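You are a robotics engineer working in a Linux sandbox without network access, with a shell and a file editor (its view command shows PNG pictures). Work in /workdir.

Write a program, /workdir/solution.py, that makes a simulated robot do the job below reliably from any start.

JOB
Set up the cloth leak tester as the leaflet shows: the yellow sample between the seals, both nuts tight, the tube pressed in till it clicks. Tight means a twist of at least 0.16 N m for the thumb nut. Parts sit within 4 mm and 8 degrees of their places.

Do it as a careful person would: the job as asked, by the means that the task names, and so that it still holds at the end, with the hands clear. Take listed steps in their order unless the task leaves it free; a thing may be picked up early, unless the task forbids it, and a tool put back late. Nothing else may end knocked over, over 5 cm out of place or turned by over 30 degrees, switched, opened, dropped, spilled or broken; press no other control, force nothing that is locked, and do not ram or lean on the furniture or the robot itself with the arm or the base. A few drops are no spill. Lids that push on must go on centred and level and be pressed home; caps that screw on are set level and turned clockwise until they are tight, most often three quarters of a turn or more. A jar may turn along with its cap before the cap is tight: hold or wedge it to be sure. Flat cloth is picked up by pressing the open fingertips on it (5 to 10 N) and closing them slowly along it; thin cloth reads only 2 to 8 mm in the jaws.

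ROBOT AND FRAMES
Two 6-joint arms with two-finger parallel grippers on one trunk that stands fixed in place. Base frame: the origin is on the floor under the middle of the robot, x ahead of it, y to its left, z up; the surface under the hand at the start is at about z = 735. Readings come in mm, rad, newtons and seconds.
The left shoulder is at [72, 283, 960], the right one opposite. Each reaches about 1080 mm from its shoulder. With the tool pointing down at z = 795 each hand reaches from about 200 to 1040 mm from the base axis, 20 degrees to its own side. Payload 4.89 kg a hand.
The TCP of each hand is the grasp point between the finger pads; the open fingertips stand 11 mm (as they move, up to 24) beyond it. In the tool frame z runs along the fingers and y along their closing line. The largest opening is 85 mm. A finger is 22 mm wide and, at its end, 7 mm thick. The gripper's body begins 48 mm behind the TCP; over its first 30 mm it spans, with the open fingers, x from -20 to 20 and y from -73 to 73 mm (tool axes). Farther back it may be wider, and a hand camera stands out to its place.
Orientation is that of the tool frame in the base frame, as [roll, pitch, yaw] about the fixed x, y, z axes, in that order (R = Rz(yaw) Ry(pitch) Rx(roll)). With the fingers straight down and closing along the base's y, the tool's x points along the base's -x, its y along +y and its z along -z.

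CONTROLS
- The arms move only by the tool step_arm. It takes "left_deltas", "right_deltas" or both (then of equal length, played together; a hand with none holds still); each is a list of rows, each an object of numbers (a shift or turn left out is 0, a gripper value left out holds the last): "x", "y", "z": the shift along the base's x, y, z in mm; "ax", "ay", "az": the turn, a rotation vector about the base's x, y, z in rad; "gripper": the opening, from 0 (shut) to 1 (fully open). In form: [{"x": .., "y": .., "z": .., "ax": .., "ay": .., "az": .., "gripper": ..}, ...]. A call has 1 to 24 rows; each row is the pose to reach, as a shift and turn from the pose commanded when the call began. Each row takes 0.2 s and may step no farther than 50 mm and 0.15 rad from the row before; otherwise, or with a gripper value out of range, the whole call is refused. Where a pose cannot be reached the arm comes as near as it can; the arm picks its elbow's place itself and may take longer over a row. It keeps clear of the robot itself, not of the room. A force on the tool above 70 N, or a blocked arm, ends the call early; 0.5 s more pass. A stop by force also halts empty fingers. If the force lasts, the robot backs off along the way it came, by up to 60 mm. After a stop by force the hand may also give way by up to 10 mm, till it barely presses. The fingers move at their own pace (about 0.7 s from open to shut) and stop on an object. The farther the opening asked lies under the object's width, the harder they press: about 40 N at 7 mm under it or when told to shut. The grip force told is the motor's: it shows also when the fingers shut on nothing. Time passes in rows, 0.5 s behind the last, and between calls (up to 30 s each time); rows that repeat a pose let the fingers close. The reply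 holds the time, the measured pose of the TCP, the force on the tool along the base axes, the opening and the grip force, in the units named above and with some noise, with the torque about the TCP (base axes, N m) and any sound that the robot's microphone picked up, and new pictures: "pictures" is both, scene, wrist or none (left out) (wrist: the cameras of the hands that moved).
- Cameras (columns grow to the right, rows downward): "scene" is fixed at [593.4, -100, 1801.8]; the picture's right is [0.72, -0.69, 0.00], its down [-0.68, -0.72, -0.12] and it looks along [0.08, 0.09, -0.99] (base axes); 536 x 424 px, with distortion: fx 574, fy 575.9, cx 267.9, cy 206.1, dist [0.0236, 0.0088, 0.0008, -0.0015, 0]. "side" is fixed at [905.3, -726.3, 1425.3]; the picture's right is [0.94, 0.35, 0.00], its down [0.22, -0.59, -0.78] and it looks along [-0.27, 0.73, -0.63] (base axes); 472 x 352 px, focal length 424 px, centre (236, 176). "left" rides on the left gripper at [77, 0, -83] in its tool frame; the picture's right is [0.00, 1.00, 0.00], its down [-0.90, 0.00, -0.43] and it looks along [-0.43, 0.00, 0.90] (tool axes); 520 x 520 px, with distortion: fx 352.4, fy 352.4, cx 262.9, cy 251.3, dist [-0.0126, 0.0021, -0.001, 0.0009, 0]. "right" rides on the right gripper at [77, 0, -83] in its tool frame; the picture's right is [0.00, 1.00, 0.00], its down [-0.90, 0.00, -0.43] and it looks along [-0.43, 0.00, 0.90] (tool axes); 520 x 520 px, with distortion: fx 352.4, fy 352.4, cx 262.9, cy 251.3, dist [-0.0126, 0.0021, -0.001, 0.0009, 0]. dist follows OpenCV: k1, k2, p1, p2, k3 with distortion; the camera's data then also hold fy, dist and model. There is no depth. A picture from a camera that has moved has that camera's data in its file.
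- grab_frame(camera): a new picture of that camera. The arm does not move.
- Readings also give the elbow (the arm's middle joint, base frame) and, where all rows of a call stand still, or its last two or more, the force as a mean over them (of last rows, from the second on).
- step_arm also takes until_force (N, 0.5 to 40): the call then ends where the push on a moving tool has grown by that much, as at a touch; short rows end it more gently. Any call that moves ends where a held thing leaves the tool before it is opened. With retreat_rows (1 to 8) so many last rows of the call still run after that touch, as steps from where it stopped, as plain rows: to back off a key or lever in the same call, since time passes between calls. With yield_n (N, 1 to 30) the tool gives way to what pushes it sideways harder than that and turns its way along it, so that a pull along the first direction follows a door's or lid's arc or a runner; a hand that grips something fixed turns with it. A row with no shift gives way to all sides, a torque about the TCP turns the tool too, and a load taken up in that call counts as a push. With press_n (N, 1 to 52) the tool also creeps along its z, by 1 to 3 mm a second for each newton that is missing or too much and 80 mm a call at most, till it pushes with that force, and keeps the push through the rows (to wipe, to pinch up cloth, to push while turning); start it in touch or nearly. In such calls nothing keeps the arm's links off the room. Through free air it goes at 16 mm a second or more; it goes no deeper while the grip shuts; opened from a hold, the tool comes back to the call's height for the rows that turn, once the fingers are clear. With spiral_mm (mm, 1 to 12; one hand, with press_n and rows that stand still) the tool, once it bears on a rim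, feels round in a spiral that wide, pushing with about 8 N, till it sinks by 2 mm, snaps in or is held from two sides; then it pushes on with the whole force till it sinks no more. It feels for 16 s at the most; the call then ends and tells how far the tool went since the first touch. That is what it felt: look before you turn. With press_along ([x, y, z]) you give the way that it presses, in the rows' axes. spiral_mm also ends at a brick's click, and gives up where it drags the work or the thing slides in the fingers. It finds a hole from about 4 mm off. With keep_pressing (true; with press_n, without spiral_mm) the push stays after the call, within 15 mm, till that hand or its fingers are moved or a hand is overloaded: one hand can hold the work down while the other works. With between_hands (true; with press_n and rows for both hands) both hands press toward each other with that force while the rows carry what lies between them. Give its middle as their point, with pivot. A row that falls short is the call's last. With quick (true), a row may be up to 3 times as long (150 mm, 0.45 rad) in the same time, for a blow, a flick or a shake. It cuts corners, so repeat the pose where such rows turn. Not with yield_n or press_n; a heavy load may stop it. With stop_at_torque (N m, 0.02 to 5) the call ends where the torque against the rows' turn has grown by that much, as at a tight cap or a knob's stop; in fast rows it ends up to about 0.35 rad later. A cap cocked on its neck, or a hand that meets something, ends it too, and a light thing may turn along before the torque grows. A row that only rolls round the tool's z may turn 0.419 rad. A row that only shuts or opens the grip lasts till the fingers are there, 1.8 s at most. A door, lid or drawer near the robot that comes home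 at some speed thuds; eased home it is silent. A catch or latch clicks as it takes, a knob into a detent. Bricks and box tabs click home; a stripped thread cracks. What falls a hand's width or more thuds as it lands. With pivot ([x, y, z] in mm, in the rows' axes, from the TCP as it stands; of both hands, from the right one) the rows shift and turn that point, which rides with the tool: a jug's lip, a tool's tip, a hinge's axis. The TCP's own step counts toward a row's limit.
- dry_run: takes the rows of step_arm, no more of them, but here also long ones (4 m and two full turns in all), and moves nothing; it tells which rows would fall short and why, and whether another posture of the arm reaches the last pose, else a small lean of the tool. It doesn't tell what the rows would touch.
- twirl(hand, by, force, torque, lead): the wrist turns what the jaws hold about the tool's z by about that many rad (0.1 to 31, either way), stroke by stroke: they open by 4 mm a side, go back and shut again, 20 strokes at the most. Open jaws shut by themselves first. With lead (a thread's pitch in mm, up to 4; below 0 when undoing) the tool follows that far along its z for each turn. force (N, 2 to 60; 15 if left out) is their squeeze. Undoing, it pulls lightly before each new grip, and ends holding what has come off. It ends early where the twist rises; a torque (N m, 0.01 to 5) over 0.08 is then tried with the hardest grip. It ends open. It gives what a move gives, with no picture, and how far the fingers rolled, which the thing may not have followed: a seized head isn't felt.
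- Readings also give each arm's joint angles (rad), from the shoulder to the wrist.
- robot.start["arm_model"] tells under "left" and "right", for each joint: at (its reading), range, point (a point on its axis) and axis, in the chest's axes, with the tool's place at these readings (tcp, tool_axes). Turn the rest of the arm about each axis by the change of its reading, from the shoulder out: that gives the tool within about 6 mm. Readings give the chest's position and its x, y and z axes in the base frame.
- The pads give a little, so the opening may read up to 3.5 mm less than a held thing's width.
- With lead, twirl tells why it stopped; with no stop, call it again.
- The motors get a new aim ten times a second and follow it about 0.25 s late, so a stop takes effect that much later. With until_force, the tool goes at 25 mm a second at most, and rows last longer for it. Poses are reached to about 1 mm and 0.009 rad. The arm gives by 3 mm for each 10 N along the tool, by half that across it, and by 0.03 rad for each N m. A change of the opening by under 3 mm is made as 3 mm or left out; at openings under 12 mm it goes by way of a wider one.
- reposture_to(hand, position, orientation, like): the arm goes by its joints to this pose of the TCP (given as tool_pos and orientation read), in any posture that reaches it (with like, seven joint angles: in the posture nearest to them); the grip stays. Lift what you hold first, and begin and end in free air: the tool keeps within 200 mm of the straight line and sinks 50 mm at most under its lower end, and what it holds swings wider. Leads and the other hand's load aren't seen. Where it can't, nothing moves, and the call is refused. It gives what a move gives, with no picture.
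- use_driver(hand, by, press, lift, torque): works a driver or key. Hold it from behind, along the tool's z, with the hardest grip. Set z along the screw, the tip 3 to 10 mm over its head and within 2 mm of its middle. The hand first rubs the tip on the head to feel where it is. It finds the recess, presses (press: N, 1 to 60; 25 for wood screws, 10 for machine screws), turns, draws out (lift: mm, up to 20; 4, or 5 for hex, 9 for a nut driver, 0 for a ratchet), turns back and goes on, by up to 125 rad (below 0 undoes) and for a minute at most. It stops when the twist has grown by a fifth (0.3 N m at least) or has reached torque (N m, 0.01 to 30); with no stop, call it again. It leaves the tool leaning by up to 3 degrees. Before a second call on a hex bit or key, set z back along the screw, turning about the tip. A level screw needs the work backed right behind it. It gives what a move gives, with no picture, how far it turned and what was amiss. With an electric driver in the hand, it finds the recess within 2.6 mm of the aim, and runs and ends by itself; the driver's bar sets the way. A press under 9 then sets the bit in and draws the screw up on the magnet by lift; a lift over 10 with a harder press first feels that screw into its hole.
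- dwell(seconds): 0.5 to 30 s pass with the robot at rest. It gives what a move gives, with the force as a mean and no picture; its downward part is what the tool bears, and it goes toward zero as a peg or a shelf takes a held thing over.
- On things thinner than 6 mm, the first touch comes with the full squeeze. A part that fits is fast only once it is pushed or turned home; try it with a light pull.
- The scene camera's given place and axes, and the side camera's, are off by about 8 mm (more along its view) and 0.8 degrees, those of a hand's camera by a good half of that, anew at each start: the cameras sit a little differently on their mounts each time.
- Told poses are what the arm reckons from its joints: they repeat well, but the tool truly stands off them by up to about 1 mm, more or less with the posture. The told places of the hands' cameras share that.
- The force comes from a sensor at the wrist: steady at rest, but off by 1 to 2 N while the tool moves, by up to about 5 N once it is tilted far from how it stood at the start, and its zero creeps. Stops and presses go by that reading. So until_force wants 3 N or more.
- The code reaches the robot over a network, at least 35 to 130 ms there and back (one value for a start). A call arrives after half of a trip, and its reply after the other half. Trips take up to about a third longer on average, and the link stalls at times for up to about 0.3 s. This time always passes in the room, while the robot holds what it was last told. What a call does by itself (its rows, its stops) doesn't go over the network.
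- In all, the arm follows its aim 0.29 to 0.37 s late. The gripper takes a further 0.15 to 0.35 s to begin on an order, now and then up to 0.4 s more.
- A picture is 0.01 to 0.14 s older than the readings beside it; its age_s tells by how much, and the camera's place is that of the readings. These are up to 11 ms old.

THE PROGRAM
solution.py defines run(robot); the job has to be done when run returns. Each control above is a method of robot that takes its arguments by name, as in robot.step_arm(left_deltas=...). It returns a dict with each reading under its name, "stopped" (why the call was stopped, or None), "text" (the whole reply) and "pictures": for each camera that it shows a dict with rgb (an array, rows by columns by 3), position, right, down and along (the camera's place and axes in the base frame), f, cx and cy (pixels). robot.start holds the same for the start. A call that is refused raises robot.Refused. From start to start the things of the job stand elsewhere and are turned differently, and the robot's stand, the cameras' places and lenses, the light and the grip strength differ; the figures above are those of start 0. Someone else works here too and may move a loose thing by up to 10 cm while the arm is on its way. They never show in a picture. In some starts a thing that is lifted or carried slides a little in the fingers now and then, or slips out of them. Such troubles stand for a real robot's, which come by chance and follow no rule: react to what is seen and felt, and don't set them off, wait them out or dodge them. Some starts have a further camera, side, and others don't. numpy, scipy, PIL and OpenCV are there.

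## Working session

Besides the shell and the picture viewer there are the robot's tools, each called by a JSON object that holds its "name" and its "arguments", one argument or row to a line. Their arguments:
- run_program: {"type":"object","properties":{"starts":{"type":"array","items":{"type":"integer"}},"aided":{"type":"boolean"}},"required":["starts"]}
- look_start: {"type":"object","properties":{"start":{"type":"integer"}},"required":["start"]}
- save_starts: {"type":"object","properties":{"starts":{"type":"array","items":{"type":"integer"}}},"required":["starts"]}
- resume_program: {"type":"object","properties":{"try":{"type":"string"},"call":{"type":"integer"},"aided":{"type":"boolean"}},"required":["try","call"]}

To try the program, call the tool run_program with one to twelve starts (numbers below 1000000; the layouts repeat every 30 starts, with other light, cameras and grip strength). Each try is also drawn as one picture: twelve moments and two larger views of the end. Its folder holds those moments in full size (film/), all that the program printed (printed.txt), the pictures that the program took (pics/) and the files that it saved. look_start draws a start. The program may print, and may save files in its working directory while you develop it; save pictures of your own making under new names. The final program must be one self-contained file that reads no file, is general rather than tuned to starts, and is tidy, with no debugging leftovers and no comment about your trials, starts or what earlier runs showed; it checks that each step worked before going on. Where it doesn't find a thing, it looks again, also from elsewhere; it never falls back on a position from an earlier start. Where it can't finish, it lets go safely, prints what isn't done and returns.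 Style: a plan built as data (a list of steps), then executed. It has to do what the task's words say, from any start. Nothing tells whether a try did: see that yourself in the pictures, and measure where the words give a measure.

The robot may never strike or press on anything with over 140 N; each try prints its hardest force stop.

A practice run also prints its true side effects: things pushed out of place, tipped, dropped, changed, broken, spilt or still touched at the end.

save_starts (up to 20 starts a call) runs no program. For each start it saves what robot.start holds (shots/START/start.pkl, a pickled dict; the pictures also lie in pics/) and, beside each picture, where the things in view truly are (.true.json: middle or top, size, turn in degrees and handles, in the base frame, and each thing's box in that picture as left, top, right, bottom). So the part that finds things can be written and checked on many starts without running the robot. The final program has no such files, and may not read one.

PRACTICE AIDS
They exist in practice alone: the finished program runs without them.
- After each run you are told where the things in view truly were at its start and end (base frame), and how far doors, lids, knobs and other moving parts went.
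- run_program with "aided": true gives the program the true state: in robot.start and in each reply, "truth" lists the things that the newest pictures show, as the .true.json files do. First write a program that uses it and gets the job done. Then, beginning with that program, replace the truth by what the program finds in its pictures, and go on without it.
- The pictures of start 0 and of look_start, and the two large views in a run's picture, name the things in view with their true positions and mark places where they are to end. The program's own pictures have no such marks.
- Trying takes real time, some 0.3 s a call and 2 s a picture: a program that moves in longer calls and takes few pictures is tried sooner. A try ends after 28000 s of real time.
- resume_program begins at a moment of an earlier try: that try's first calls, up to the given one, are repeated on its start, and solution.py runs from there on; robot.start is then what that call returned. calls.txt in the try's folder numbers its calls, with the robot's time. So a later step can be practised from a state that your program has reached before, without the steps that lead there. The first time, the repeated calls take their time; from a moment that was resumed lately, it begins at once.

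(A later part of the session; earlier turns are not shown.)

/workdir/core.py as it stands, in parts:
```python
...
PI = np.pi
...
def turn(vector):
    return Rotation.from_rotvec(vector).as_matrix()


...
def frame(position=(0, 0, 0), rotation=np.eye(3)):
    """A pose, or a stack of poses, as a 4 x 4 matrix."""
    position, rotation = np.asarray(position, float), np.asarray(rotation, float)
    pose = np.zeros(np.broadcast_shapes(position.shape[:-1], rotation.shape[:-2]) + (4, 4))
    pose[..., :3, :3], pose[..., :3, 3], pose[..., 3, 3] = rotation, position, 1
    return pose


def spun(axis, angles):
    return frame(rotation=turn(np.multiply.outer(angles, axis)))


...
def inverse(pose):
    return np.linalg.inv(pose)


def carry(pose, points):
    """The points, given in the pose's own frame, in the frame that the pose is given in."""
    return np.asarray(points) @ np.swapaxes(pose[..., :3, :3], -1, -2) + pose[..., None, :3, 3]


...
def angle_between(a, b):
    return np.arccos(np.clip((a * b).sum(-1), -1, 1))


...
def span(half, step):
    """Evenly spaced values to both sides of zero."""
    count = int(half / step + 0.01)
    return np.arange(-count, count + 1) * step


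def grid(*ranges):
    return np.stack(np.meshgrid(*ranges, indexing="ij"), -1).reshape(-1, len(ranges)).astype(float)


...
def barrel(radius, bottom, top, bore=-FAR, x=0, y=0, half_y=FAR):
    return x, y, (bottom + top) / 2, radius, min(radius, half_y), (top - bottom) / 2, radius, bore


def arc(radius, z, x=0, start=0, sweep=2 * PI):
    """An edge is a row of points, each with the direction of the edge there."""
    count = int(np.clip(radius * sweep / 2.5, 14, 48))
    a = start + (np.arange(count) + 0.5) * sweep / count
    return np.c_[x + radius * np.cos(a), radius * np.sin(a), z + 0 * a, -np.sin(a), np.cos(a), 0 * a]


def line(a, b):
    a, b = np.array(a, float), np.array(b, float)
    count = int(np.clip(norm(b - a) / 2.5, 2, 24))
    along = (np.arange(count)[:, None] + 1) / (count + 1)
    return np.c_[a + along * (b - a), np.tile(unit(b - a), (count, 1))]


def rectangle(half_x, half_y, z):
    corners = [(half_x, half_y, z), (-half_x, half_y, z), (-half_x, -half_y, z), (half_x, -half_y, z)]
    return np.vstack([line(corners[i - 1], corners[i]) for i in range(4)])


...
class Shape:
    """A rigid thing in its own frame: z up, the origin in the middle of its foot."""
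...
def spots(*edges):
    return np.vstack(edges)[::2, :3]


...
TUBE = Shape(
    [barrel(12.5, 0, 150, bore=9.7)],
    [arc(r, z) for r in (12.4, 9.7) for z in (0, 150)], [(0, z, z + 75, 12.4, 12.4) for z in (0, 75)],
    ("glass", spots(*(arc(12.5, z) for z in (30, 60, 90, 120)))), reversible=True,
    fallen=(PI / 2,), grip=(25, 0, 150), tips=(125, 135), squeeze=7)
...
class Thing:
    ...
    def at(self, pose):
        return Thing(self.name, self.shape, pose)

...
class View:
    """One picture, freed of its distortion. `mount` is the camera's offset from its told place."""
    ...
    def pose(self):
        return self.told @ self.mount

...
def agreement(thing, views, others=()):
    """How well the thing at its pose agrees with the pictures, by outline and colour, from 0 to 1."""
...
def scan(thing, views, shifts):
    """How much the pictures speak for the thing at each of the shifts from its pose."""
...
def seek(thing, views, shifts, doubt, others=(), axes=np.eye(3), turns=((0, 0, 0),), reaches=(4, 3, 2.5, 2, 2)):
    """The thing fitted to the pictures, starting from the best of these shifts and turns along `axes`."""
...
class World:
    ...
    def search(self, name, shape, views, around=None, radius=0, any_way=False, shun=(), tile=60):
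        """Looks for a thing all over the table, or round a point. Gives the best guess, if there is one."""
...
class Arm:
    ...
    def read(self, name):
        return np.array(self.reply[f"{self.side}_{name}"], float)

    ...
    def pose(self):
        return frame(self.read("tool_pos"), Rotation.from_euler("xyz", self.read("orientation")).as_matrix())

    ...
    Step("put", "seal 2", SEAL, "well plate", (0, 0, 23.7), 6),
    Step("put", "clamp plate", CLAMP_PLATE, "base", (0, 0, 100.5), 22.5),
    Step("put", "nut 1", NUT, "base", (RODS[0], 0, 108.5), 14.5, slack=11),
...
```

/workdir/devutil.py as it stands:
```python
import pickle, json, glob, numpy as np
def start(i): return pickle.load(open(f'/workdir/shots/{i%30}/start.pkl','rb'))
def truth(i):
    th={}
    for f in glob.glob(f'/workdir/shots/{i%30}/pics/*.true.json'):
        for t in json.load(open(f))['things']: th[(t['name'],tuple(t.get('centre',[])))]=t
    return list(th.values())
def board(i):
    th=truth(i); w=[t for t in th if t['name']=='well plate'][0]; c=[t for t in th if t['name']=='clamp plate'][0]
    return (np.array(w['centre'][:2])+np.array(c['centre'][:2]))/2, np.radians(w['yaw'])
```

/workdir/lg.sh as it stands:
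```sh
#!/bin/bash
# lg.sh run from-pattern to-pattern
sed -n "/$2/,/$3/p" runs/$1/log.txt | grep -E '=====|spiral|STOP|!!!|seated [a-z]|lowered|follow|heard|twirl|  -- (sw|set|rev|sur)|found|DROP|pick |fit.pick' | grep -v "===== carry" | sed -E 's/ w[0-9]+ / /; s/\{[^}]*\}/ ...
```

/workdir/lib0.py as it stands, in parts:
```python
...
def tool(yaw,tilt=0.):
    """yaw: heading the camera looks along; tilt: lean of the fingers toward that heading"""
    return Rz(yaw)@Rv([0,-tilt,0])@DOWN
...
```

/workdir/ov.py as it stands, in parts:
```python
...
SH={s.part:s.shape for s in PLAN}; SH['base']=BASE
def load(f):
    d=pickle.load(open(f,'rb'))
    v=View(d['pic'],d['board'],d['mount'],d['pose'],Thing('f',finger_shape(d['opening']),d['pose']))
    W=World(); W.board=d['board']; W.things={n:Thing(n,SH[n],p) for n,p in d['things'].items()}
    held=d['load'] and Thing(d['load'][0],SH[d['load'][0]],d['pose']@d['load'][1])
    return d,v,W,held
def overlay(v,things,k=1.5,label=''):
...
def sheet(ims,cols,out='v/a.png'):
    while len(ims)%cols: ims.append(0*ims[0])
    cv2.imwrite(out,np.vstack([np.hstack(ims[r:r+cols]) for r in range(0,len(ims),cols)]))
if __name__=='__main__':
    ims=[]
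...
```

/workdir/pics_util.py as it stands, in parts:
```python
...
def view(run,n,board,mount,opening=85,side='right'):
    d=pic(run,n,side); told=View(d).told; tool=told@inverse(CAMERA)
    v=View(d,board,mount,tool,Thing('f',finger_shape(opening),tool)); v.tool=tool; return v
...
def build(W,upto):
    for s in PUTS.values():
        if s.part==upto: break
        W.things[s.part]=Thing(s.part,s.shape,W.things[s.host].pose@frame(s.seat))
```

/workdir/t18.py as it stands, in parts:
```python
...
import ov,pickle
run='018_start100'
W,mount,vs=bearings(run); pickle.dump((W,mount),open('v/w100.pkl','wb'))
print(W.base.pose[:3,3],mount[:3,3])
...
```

View /workdir/v/a.png

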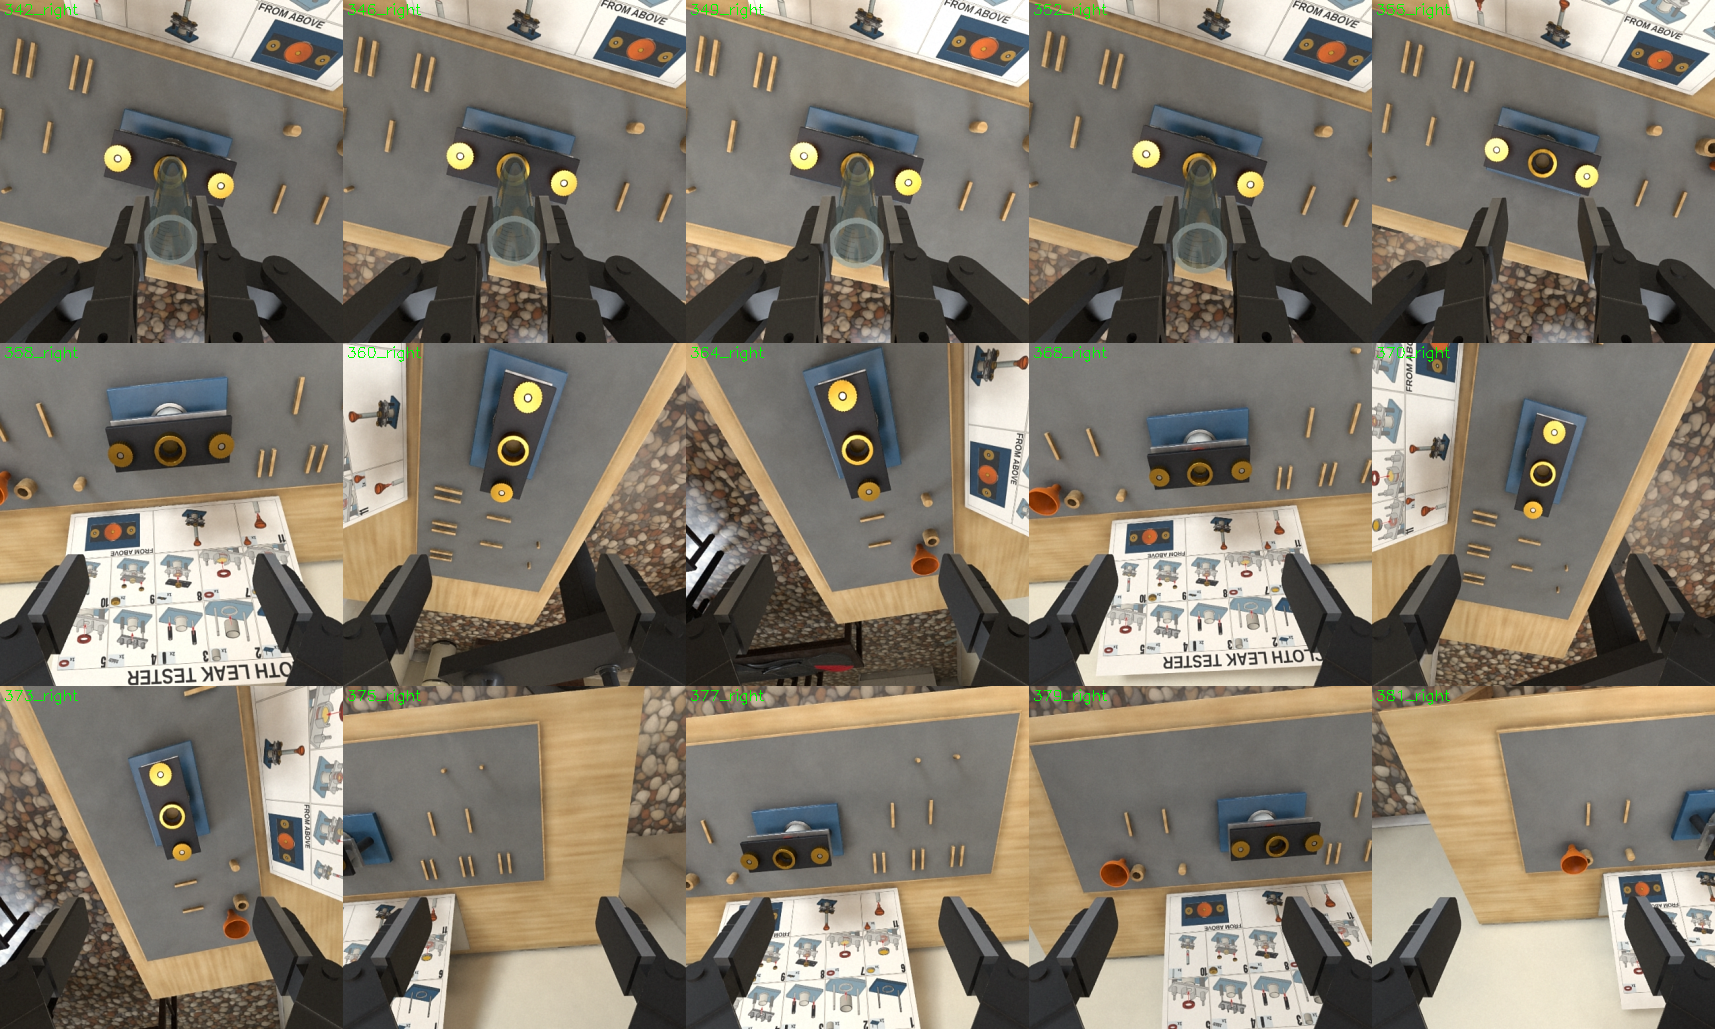

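```bash
cd /workdir && cat > t19.py <<'EOF'
from pics_util import *
import ov,pickle
run='018_start100'
W,mount=pickle.load(open('v/w100.pkl','rb')); build(W,'tube')
RIM=Shape([barrel(12.5,148,150,bore=9.7)],[arc(r,150) for r in (12.4,9.7)],(),("any",spots(arc(11,150))))
seat=W.things['clamp plate'].pose@frame((0,0,8.5))
ims=[]; rim=None
for n in (304,307,310,313,317,320,323,326,329,333,336,339,342,346,349,352):
    v=view(run,n,W.board,mount,24 if n>304 else 39)
    if rim is None: start=Thing('rim',RIM,frame((973,-187.4,745.2))); 
    else: start=rim.at(v.tool@rel)
    rim=seek(start,[v],grid(span(6,.5),span(6,.5),span(6,1)),(3,3,3,.01,.01,.01),axes=v.tool[:3,:3])
    rel=inverse(v.tool)@rim.pose
    top=carry(rim.pose,[150*Z])[0]
    print(n,'%.2f'%rim.match,'top in tool',carry(inverse(v.tool),[top])[0],'top vs seat',carry(inverse(seat),[top])[0]-150*Z,'tool',carry(inverse(seat),[v.tool[:3,3]])[0],'tilt %.1f'%np.degrees(angle_between(v.tool[:3,2],-Z)))
    if n in(307,310,323,352): ims.append(ov.overlay(v,[rim],3.0,str(n))[500:1300,500:1100])
ov.sheet(ims,4)
EOF
OMP_NUM_THREADS=1 python3 t19.py
```

```text
304 0.86 top in tool [ 4.02 -0.25  2.96] top vs seat [ 170.33   89.83 -108.76] tool [169.4   85.21  42.9 ] tilt 16.9
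307 0.80 top in tool [ 4.14 -0.16  2.85] top vs seat [169.89  89.83 -77.32] tool [168.85  85.15  74.21] tilt 16.9
310 0.84 top in tool [ 4.12 -0.15  2.88] top vs seat [ 0.74  0.01 39.82] tool [  2.14  -4.64 191.13] tilt 19.8
313 0.82 top in tool [ 4.09 -0.15  2.91] top vs seat [ 0.39 -0.22 15.59] tool [  1.77  -4.86 166.95] tilt 19.8
317 0.82 top in tool [ 3.83 -0.06  2.56] top vs seat [ 1.3  -3.63 15.46] tool [  2.5   -7.94 166.56] tilt 20.0
320 0.83 top in tool [ 4.03 -0.24  1.02] top vs seat [-1.   -5.22 15.13] tool [  0.22  -9.18 164.73] tilt 19.8
323 0.82 top in tool [ 2.53 -0.1  -0.67] top vs seat [ 2.4  -8.57 13.9 ] tool [  3.13 -10.6  162.42] tilt 19.5
326 0.81 top in tool [ 2.63 -0.1  -0.8 ] top vs seat [ 1.14 -1.3  43.83] tool [  1.82  -3.42 192.21] tilt 19.2
329 0.81 top in tool [ 2.68 -0.1  -0.85] top vs seat [ 1.09 -2.15 14.79] tool [  1.78  -4.33 163.15] tilt 18.1
333 0.82 top in tool [ 2.13 -0.04 -1.24] top vs seat [ 2.16 -4.97 14.23] tool [  2.62  -6.53 162.38] tilt 18.3
336 0.80 top in tool [ 2.35 -0.11 -2.35] top vs seat [-1.49 -6.35 14.53] tool [ -0.98  -7.76 161.57] tilt 18.4
339 0.81 top in tool [ 2.37 -0.08 -2.37] top vs seat [ 1.29  0.25 39.66] tool [  1.83  -1.3  186.73] tilt 15.7
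342 0.81 top in tool [ 2.48 -0.08 -2.49] top vs seat [ 0.52  0.09 14.47] tool [  1.07  -1.54 161.4 ] tilt 15.8
346 0.81 top in tool [ 2.05 -0.02 -2.85] top vs seat [ 1.29 -3.25 14.14] tool [  1.65  -4.4  160.85] tilt 15.7
349 0.81 top in tool [ 1.87 -0.17 -3.81] top vs seat [-1.11 -4.57 13.83] tool [ -0.68  -5.26 159.66] tilt 15.6
352 0.78 top in tool [ 1.02 -0.13 -6.02] top vs seat [ 2.36 -6.2  13.8 ] tool [  2.32  -5.52 157.72] tilt 15.8
```

View /workdir/v/a.png

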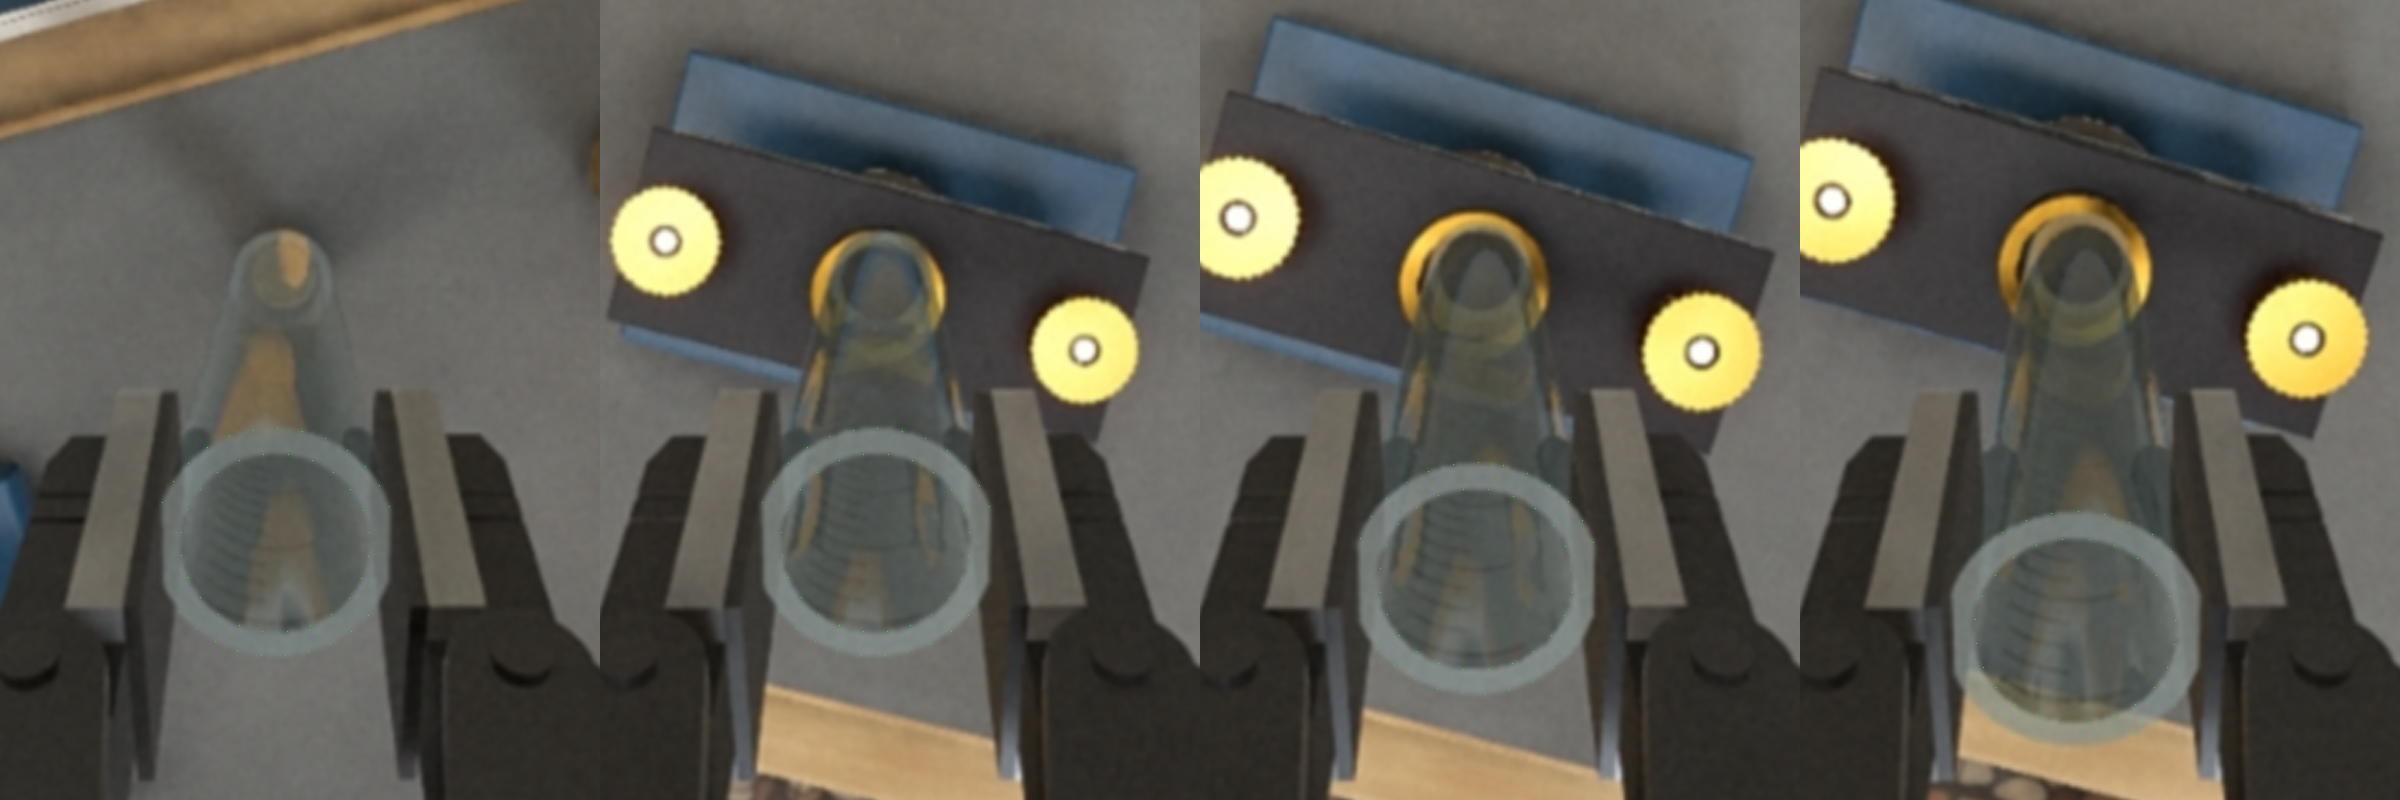

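```bash
cd /workdir && ls runs; python3 - <<'EOF'
import glob,re
for f in sorted(glob.glob('runs/01[3-7]*/log.txt')):
    for l in open(f):
        if 'fit[' in l and ('sight_load' in l):
            m=re.findall(r'\[([^\]]*)\]',l)
            d=[float(x) for x in m[1].split()]; a=[float(x) for x in m[2].split()]
            q=float(re.search(r' (\d\.\d\d) tool',l).group(1))
            if (max(map(abs,d))>1.5 or max(map(abs,a))>2.5) and q>0.6: print(f[5:17],l.strip()[:120])
EOF
```

```text
003_start25
004_start4
005_start4
006_start1
006_start12
006_start25
007_start4
008_start4
009_start4
010_start4
011_start4
012_start4
013_start1
013_start4
014_start38
014_start42
014_start48
014_start51
014_start55
014_start59
015_start33
015_start39
015_start46
015_start48
015_start51
015_start55
016_start33
017_start63
017_start64
017_start66
017_start72
017_start77
017_start85
018_start100
018_start104
018_start107
018_start110
014_start42/ fit[sight_load] seal 1 0.75 tool d [ 1.68  0.02 -2.71] deg [ 0.   1.4 -0.1]
014_start42/ fit[sight_load] funnel 0.73 tool d [ 1.06  0.01 -1.89] deg [-0.  -1.7  0.5]
014_start55/ fit[sight_load] seal 2 0.66 tool d [ 1.17 -0.06 -1.64] deg [-0.   1.2 -0.3]
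014_start55/ fit[sight_load] seal 2 0.69 tool d [ 1.5  -0.19 -2.39] deg [-0.   0.6 -0.1]
015_start33/ fit[sight_load] seal 2 0.64 tool d [ 0.99  0.16 -1.53] deg [0.  3.  0.1]
017_start63/ fit[sight_load] seal 1 0.70 tool d [ 1.6  -0.07 -2.02] deg [-0.   1.3  0. ]
017_start63/ fit[sight_load] seal 2 0.73 tool d [ 1.67 -0.1  -2.39] deg [-0.   0.8 -0.1]
017_start77/ fit[sight_load] seal 2 0.64 tool d [ 0.96  0.08 -1.56] deg [-0.   0.9 -1.2]
017_start85/ fit[sight_load] seal 1 0.66 tool d [-0.48  0.    0.85] deg [ 0.  -2.9  0. ]
```

```bash
cd /workdir && cat > t20.py <<'EOF'
from pics_util import *
import ov,pickle,sys
import matplotlib; matplotlib.use('Agg')
import matplotlib.pyplot as plt
run='018_start100'
W,mount=pickle.load(open('v/w100.pkl','rb')); build(W,'tube')
RIM=Shape([barrel(12.5,148,150,bore=9.7)],[arc(r,150) for r in (12.4,9.7)],(),("any",spots(arc(11,150))))
cases=[]; rim=None
for n in (304,307,310,313,317,320,323,326,329,333,336,339,342,346,349,352):
    v=view(run,n,W.board,mount,24 if n>304 else 39)
    start=Thing('rim',RIM,frame((973,-187.4,745.2))) if rim is None else rim.at(v.tool@rel)
    rim=seek(start,[v],grid(span(6,.5),span(6,.5),span(6,1)),(3,3,3,.001,.001,.001),axes=v.tool[:3,:3]); rel=inverse(v.tool)@rim.pose
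    if n in(307,310,313,323,339,352): cases.append((str(n),v,v.tool,rim.pose,W.others()))
for f in sorted(glob.glob('runs/01[457]*/v*.pkl')):
    d=pickle.load(open(f,'rb'))
    if d['load'] and d['load'][0]=='tube':
        d,v,W2,held=ov.load(f)
        if held.pose[2,2]<0: held.pose=held.pose@frame(150*Z,turn(PI*Y))
        rim=seek(Thing('rim',RIM,held.pose),[v],grid(span(4,.5),span(1,.5),span(4,1)),(3,3,3,.001,.001,.001),axes=d['pose'][:3,:3])
        cases.append((f[5:8]+f[14:-4],v,d['pose'],rim.pose,W2.others()))
print(len(cases))
fig,ax=plt.subplots(-(-len(cases)//6),6,figsize=(18,2*-(-len(cases)//6))); ax=ax.ravel()
A=span(0.12,0.003)
for a,(name,v,tool,pose,others) in zip(ax,cases):
    top=carry(pose,[150*Z])[0]; P=frame(top,tool[:3,:3])
    ts=[Thing('tube',TUBE,P@spun(Y,s)@inverse(P)@pose) for s in A]
    a.plot(np.degrees(A),[agreement(t,[v],others) for t in ts]); a.plot(np.degrees(A),[scan(t,[v],np.zeros((1,3)))[0] for t in ts]); a.set_title(name,fontsize=8); a.grid()
plt.tight_layout(); plt.savefig('v/a.png',dpi=80)
EOF
python3 -c "import matplotlib" && OMP_NUM_THREADS=1 python3 t20.py
```

```text
Traceback (most recent call last):
  File "<string>", line 1, in <module>
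    import matplotlib
ModuleNotFoundError: No module named 'matplotlib'
```

```bash
cd /workdir && cat > plot.py <<'EOF'
import numpy as np, cv2
def plot(x,ys,title='',size=(260,150),lo=0,hi=1):
    im=np.full((size[1],size[0],3),255,np.uint8)
    for t in np.linspace(lo,hi,6): yy=int((hi-t)/(hi-lo)*(size[1]-1)); cv2.line(im,(0,yy),(size[0],yy),(225,225,225))
    for t in range(int(x[0]),int(x[-1])+1): xx=int((t-x[0])/(x[-1]-x[0])*(size[0]-1)); cv2.line(im,(xx,0),(xx,size[1]),(150,150,150) if t==0 else (235,235,235))
    for y,c in zip(ys,[(200,0,0),(0,0,220),(0,160,0),(0,0,0)]):
        p=np.c_[(x-x[0])/(x[-1]-x[0])*(size[0]-1),(hi-np.array(y))/(hi-lo)*(size[1]-1)].round().astype(np.int32); cv2.polylines(im,[p],False,c,1,cv2.LINE_AA)
    cv2.putText(im,title,(3,12),0,.4,(0,0,0)); cv2.rectangle(im,(0,0),(size[0]-1,size[1]-1),(0,0,0)); return im
EOF
python3 - <<'EOF'
s=open('t20.py').read()
s=s.replace("import matplotlib; matplotlib.use('Agg')\nimport matplotlib.pyplot as plt\n","from plot import plot\n")
i=s.index('fig,ax=')
s=s[:i]+'''A=span(0.12,0.003); ims=[]
for (name,v,tool,pose,others) in cases:
    top=carry(pose,[150*Z])[0]; P=frame(top,tool[:3,:3])
    ts=[Thing('tube',TUBE,P@spun(Y,s)@inverse(P)@pose) for s in A]
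    ims.append(plot(np.degrees(A),[[agreement(t,[v],others) for t in ts],[scan(t,[v],np.zeros((1,3)))[0] for t in ts]],name))
ov.sheet(ims,6)
'''
open('t20.py','w').write(s)
EOF
OMP_NUM_THREADS=1 python3 t20.py
```

```text
29
```

View /workdir/v/a.png

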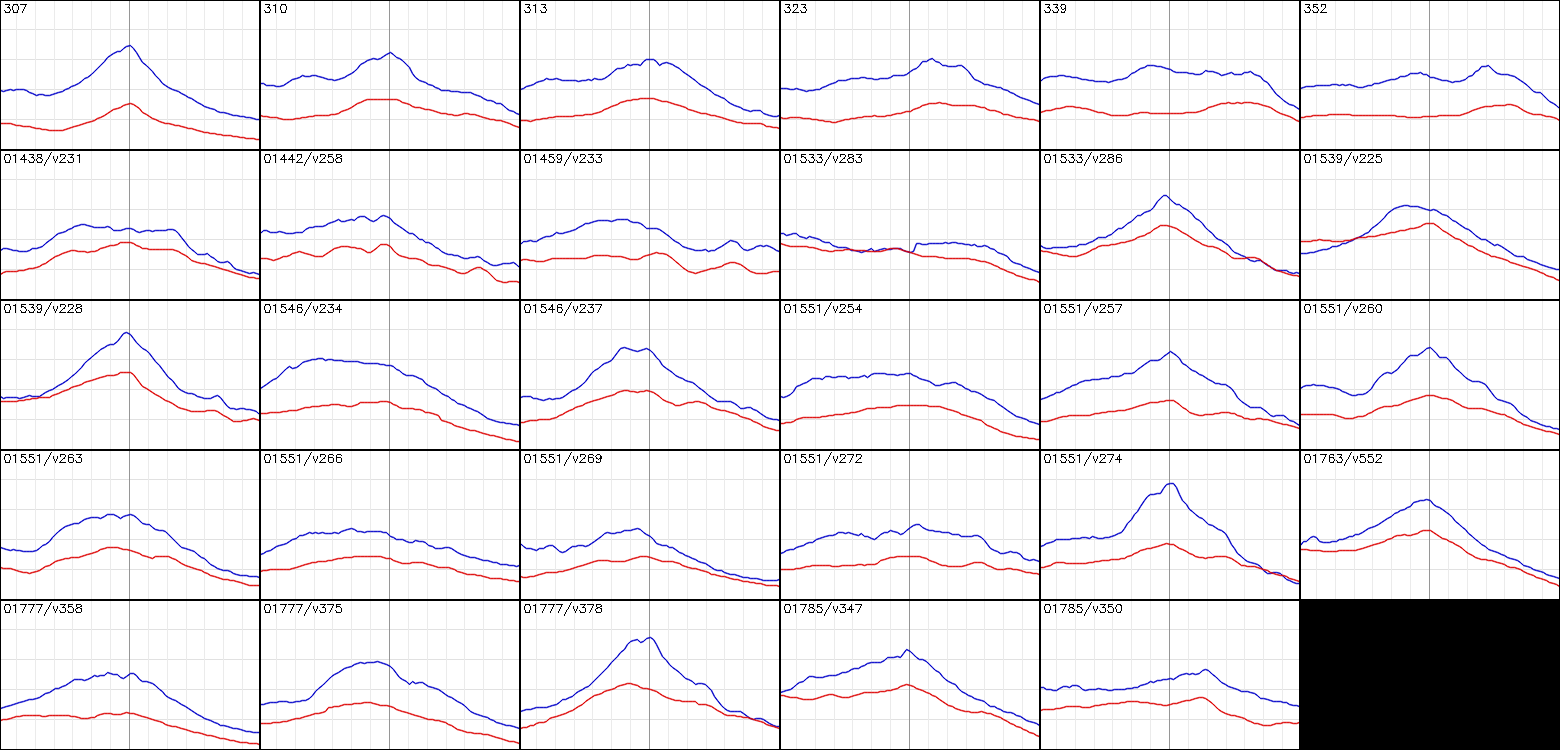

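```bash
cd /workdir && CROP=160,110,360,440 OMP_NUM_THREADS=1 python3 ov.py 1.5 6 runs/014_start38/v231.pkl runs/014_start42/v258.pkl runs/014_start59/v233.pkl runs/015_start33/v283.pkl runs/015_start33/v286.pkl runs/015_start39/v225.pkl runs/015_start46/v234.pkl runs/015_start46/v237.pkl runs/015_start51/v254.pkl runs/015_start51/v257.pkl runs/015_start51/v266.pkl runs/017_start85/v350.pkl; ./lg.sh 015_start51 "put tube" "put funnel" 170; for r in runs/01[457]*/; do echo $r $(grep -c "spiral_mm" $r/log.txt) $(awk '/=====/{p=$3" "$4" "$5} /spiral_mm/{printf "%s; ",p}' $r/log.txt); done
```

```text
 follow tube 0.75 [ 505.22 -269.19 820.46] tilt 0
 fit[pick_up] tube 0.81 tool deg [-0. -0. 0.]
259 t992 21r err [ 0.1 0.1 21.4] z 1019.6 w 25.0 19.9 STOP row 7: force 
 lowered to [ 0.33 0.28 123.87]
261 t1010 3r err [-1.6 -0.8 -1.3] z 1018.3 w 25.0 20.6 the right tool went since the first touch: [-1.5, -0.8, -1.2]
262 t1012 17r err [-0.1 -0.1 20.4] z 1018.3 w 25.0 20.0 STOP row 4: force 
 lowered to [ 1.02 -0.98 122.54]
264 t1030 3r err [-1.6 -0.2 -2. ] z 1016.3 w 25.0 20.3 the right tool went since the first touch: [-1.8, -0.4, -1.9]
265 t1031 16r err [ 0. 0. 19.2] z 1016.3 w 25.0 20.2 STOP row 3: force 
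 lowered to [ 0.5 -1.43 121.65]
267 t1050 3r err [ 0.3 -3.3 -2.2] z 1014.1 w 24.3 19.7 the right tool went since the first touch: [0.5, -3.4, -2.3]
268 t1051 15r err [ 0. 0.2 18. ] z 1014.1 w 24.3 19.5 STOP row 4: force 
 lowered to [ 3.69 -1.17 119.47]
276 t1067 21r err [0.6 0.3 7.9] z 999.8 w 24.3 19.8 STOP row 19: force 
 lowered to [ 0.42 -0.34 109.35]
 seated tube 0.71 [0.6 0.5]
283 t1078 10r err [-0.4 0.1 5.2] z 1030.1 w 13.4 0.0 STOP row 9: force 
284 t1081 8r err [ 0.4 0.3 -1.4] z 1028.7 w 14.1 0.0 heard: snap
 seated tube 0.68 [-1.1 0.4]
runs/014_start38/ 2 put well plate; put clamp plate;
runs/014_start42/ 2 put seal 2; put funnel ;
runs/014_start48/ 1 put sleeve 1;
runs/014_start51/ 0
runs/014_start55/ 2 put well plate; put seal 1;
runs/014_start59/ 0
runs/015_start33/ 3 put sleeve 2; put well plate; put clamp plate;
runs/015_start39/ 3 put sleeve 1; put well plate; put clamp plate;
runs/015_start46/ 2 put well plate; put clamp plate;
runs/015_start48/ 79 put sleeve 2; put clamp plate; put clamp plate; put clamp plate; put clamp plate; put clamp plate; put clamp plate; put clamp plate; put clamp plate; put clamp plate; put clamp plate; put clamp plate; put clamp plate; put clamp plate; put clamp plate; put clamp plate; put clamp plate; put clamp plate; put clamp plate; put clamp plate; put clamp plate; put clamp plate; put clamp plate; put clamp plate; put clamp plate; put clamp plate; put clamp plate; put clamp plate; put clamp plate; put clamp plate; put clamp plate; put clamp plate; put clamp plate; put clamp plate; put clamp plate; put clamp plate; put clamp plate; put clamp plate; put clamp plate; put clamp plate; put clamp plate; put clamp plate; put clamp plate; put clamp plate; put clamp plate; put clamp plate; put clamp plate; put clamp plate; put clamp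 plate; put clamp plate; put clamp plate; put clamp plate; put clamp plate; put clamp plate; put clamp plate; put clamp plate; put clamp plate; put clamp plate; put clamp plate; put clamp plate; put clamp plate; put clamp plate; put clamp plate; put clamp plate; put clamp plate; put clamp plate; put clamp plate; put clamp plate; put clamp plate; put clamp plate; put clamp plate; put clamp plate; put clamp plate; put clamp plate; put clamp plate; put clamp plate; put clamp plate; put clamp plate; put clamp plate;
runs/015_start51/ 7 put sleeve 1; put well plate; put clamp plate; put nut 1; put tube ; put tube ; put tube ;
runs/015_start55/ 2 put sleeve 2; put clamp plate;
runs/017_start63/ 0
runs/017_start64/ 2 put sleeve 1; put sleeve 2;
runs/017_start66/ 0
runs/017_start72/ 0
runs/017_start77/ 2 put sleeve 1; put sleeve 2;
runs/017_start85/ 2 put sleeve 1; put nut 1;
```

View /workdir/v/a.png

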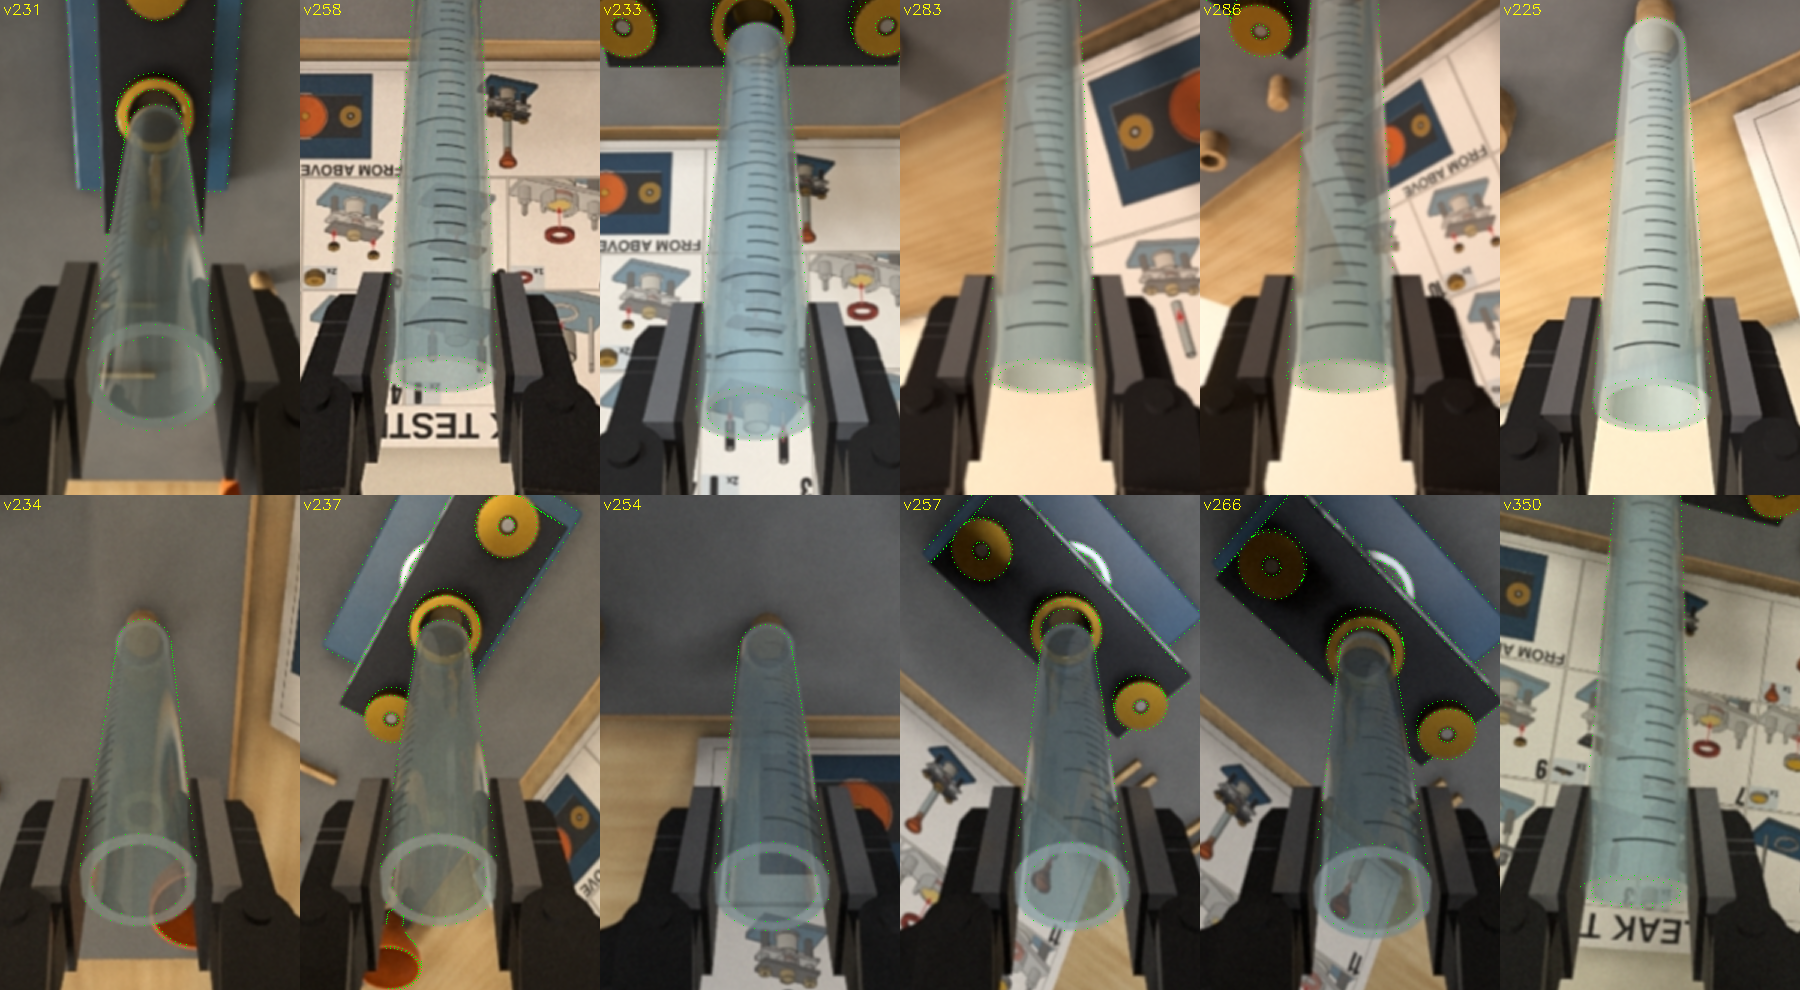

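```bash
cd /workdir && python3 - <<'EOF'
s=open('t20.py').read()
i=s.index('A=span(0.12')
s=s[:i]+'''pickle.dump([(n,v.picture,v.board,v.mount,t,v.fingers.shape.solids,p,[(o.name,o.pose) for o in oth]) for n,v,t,p,oth in cases],open('v/tubecases.pkl','wb'))
'''
open('t20.py','w').write(s)
EOF
OMP_NUM_THREADS=1 python3 t20.py; cat > t21.py <<'EOF'
from pics_util import *
import ov,pickle,sys
from plot import plot
class Clear(Shape):
    def hides(self,points,eye,skin=.4): return np.zeros(len(points),bool)
def clear(edges): return Clear(TUBE.solids,edges,TUBE.flanks,TUBE.paint)
T2=clear(TUBE.edges)
FOOT=Clear(TUBE.solids,[arc(r,0) for r in (12.4,9.7)],(),TUBE.paint)
cases=[(n,View(pic_,b,m,t,Thing('f',Shape(s),t)),t,p,[Thing(a,ov.SH[a],q) for a,q in oth]) for n,pic_,b,m,t,s,p,oth in pickle.load(open('v/tubecases.pkl','rb'))]
if __name__=='__main__':
    A=span(0.12,0.003); ims=[]
    for (name,v,tool,pose,others) in cases:
        top=carry(pose,[150*Z])[0]; P=frame(top,tool[:3,:3])
        ps=[P@spun(Y,s)@inverse(P)@pose for s in A]
        ims.append(plot(np.degrees(A),[[agreement(Thing('t',S,p),[v],others) for p in ps] for S in (TUBE,T2,FOOT)]+[[scan(Thing('t',FOOT,p),[v],np.zeros((1,3)))[0] for p in ps]],name))
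    ov.sheet(ims,6)
EOF
OMP_NUM_THREADS=1 python3 t21.py
```

```text
29
```

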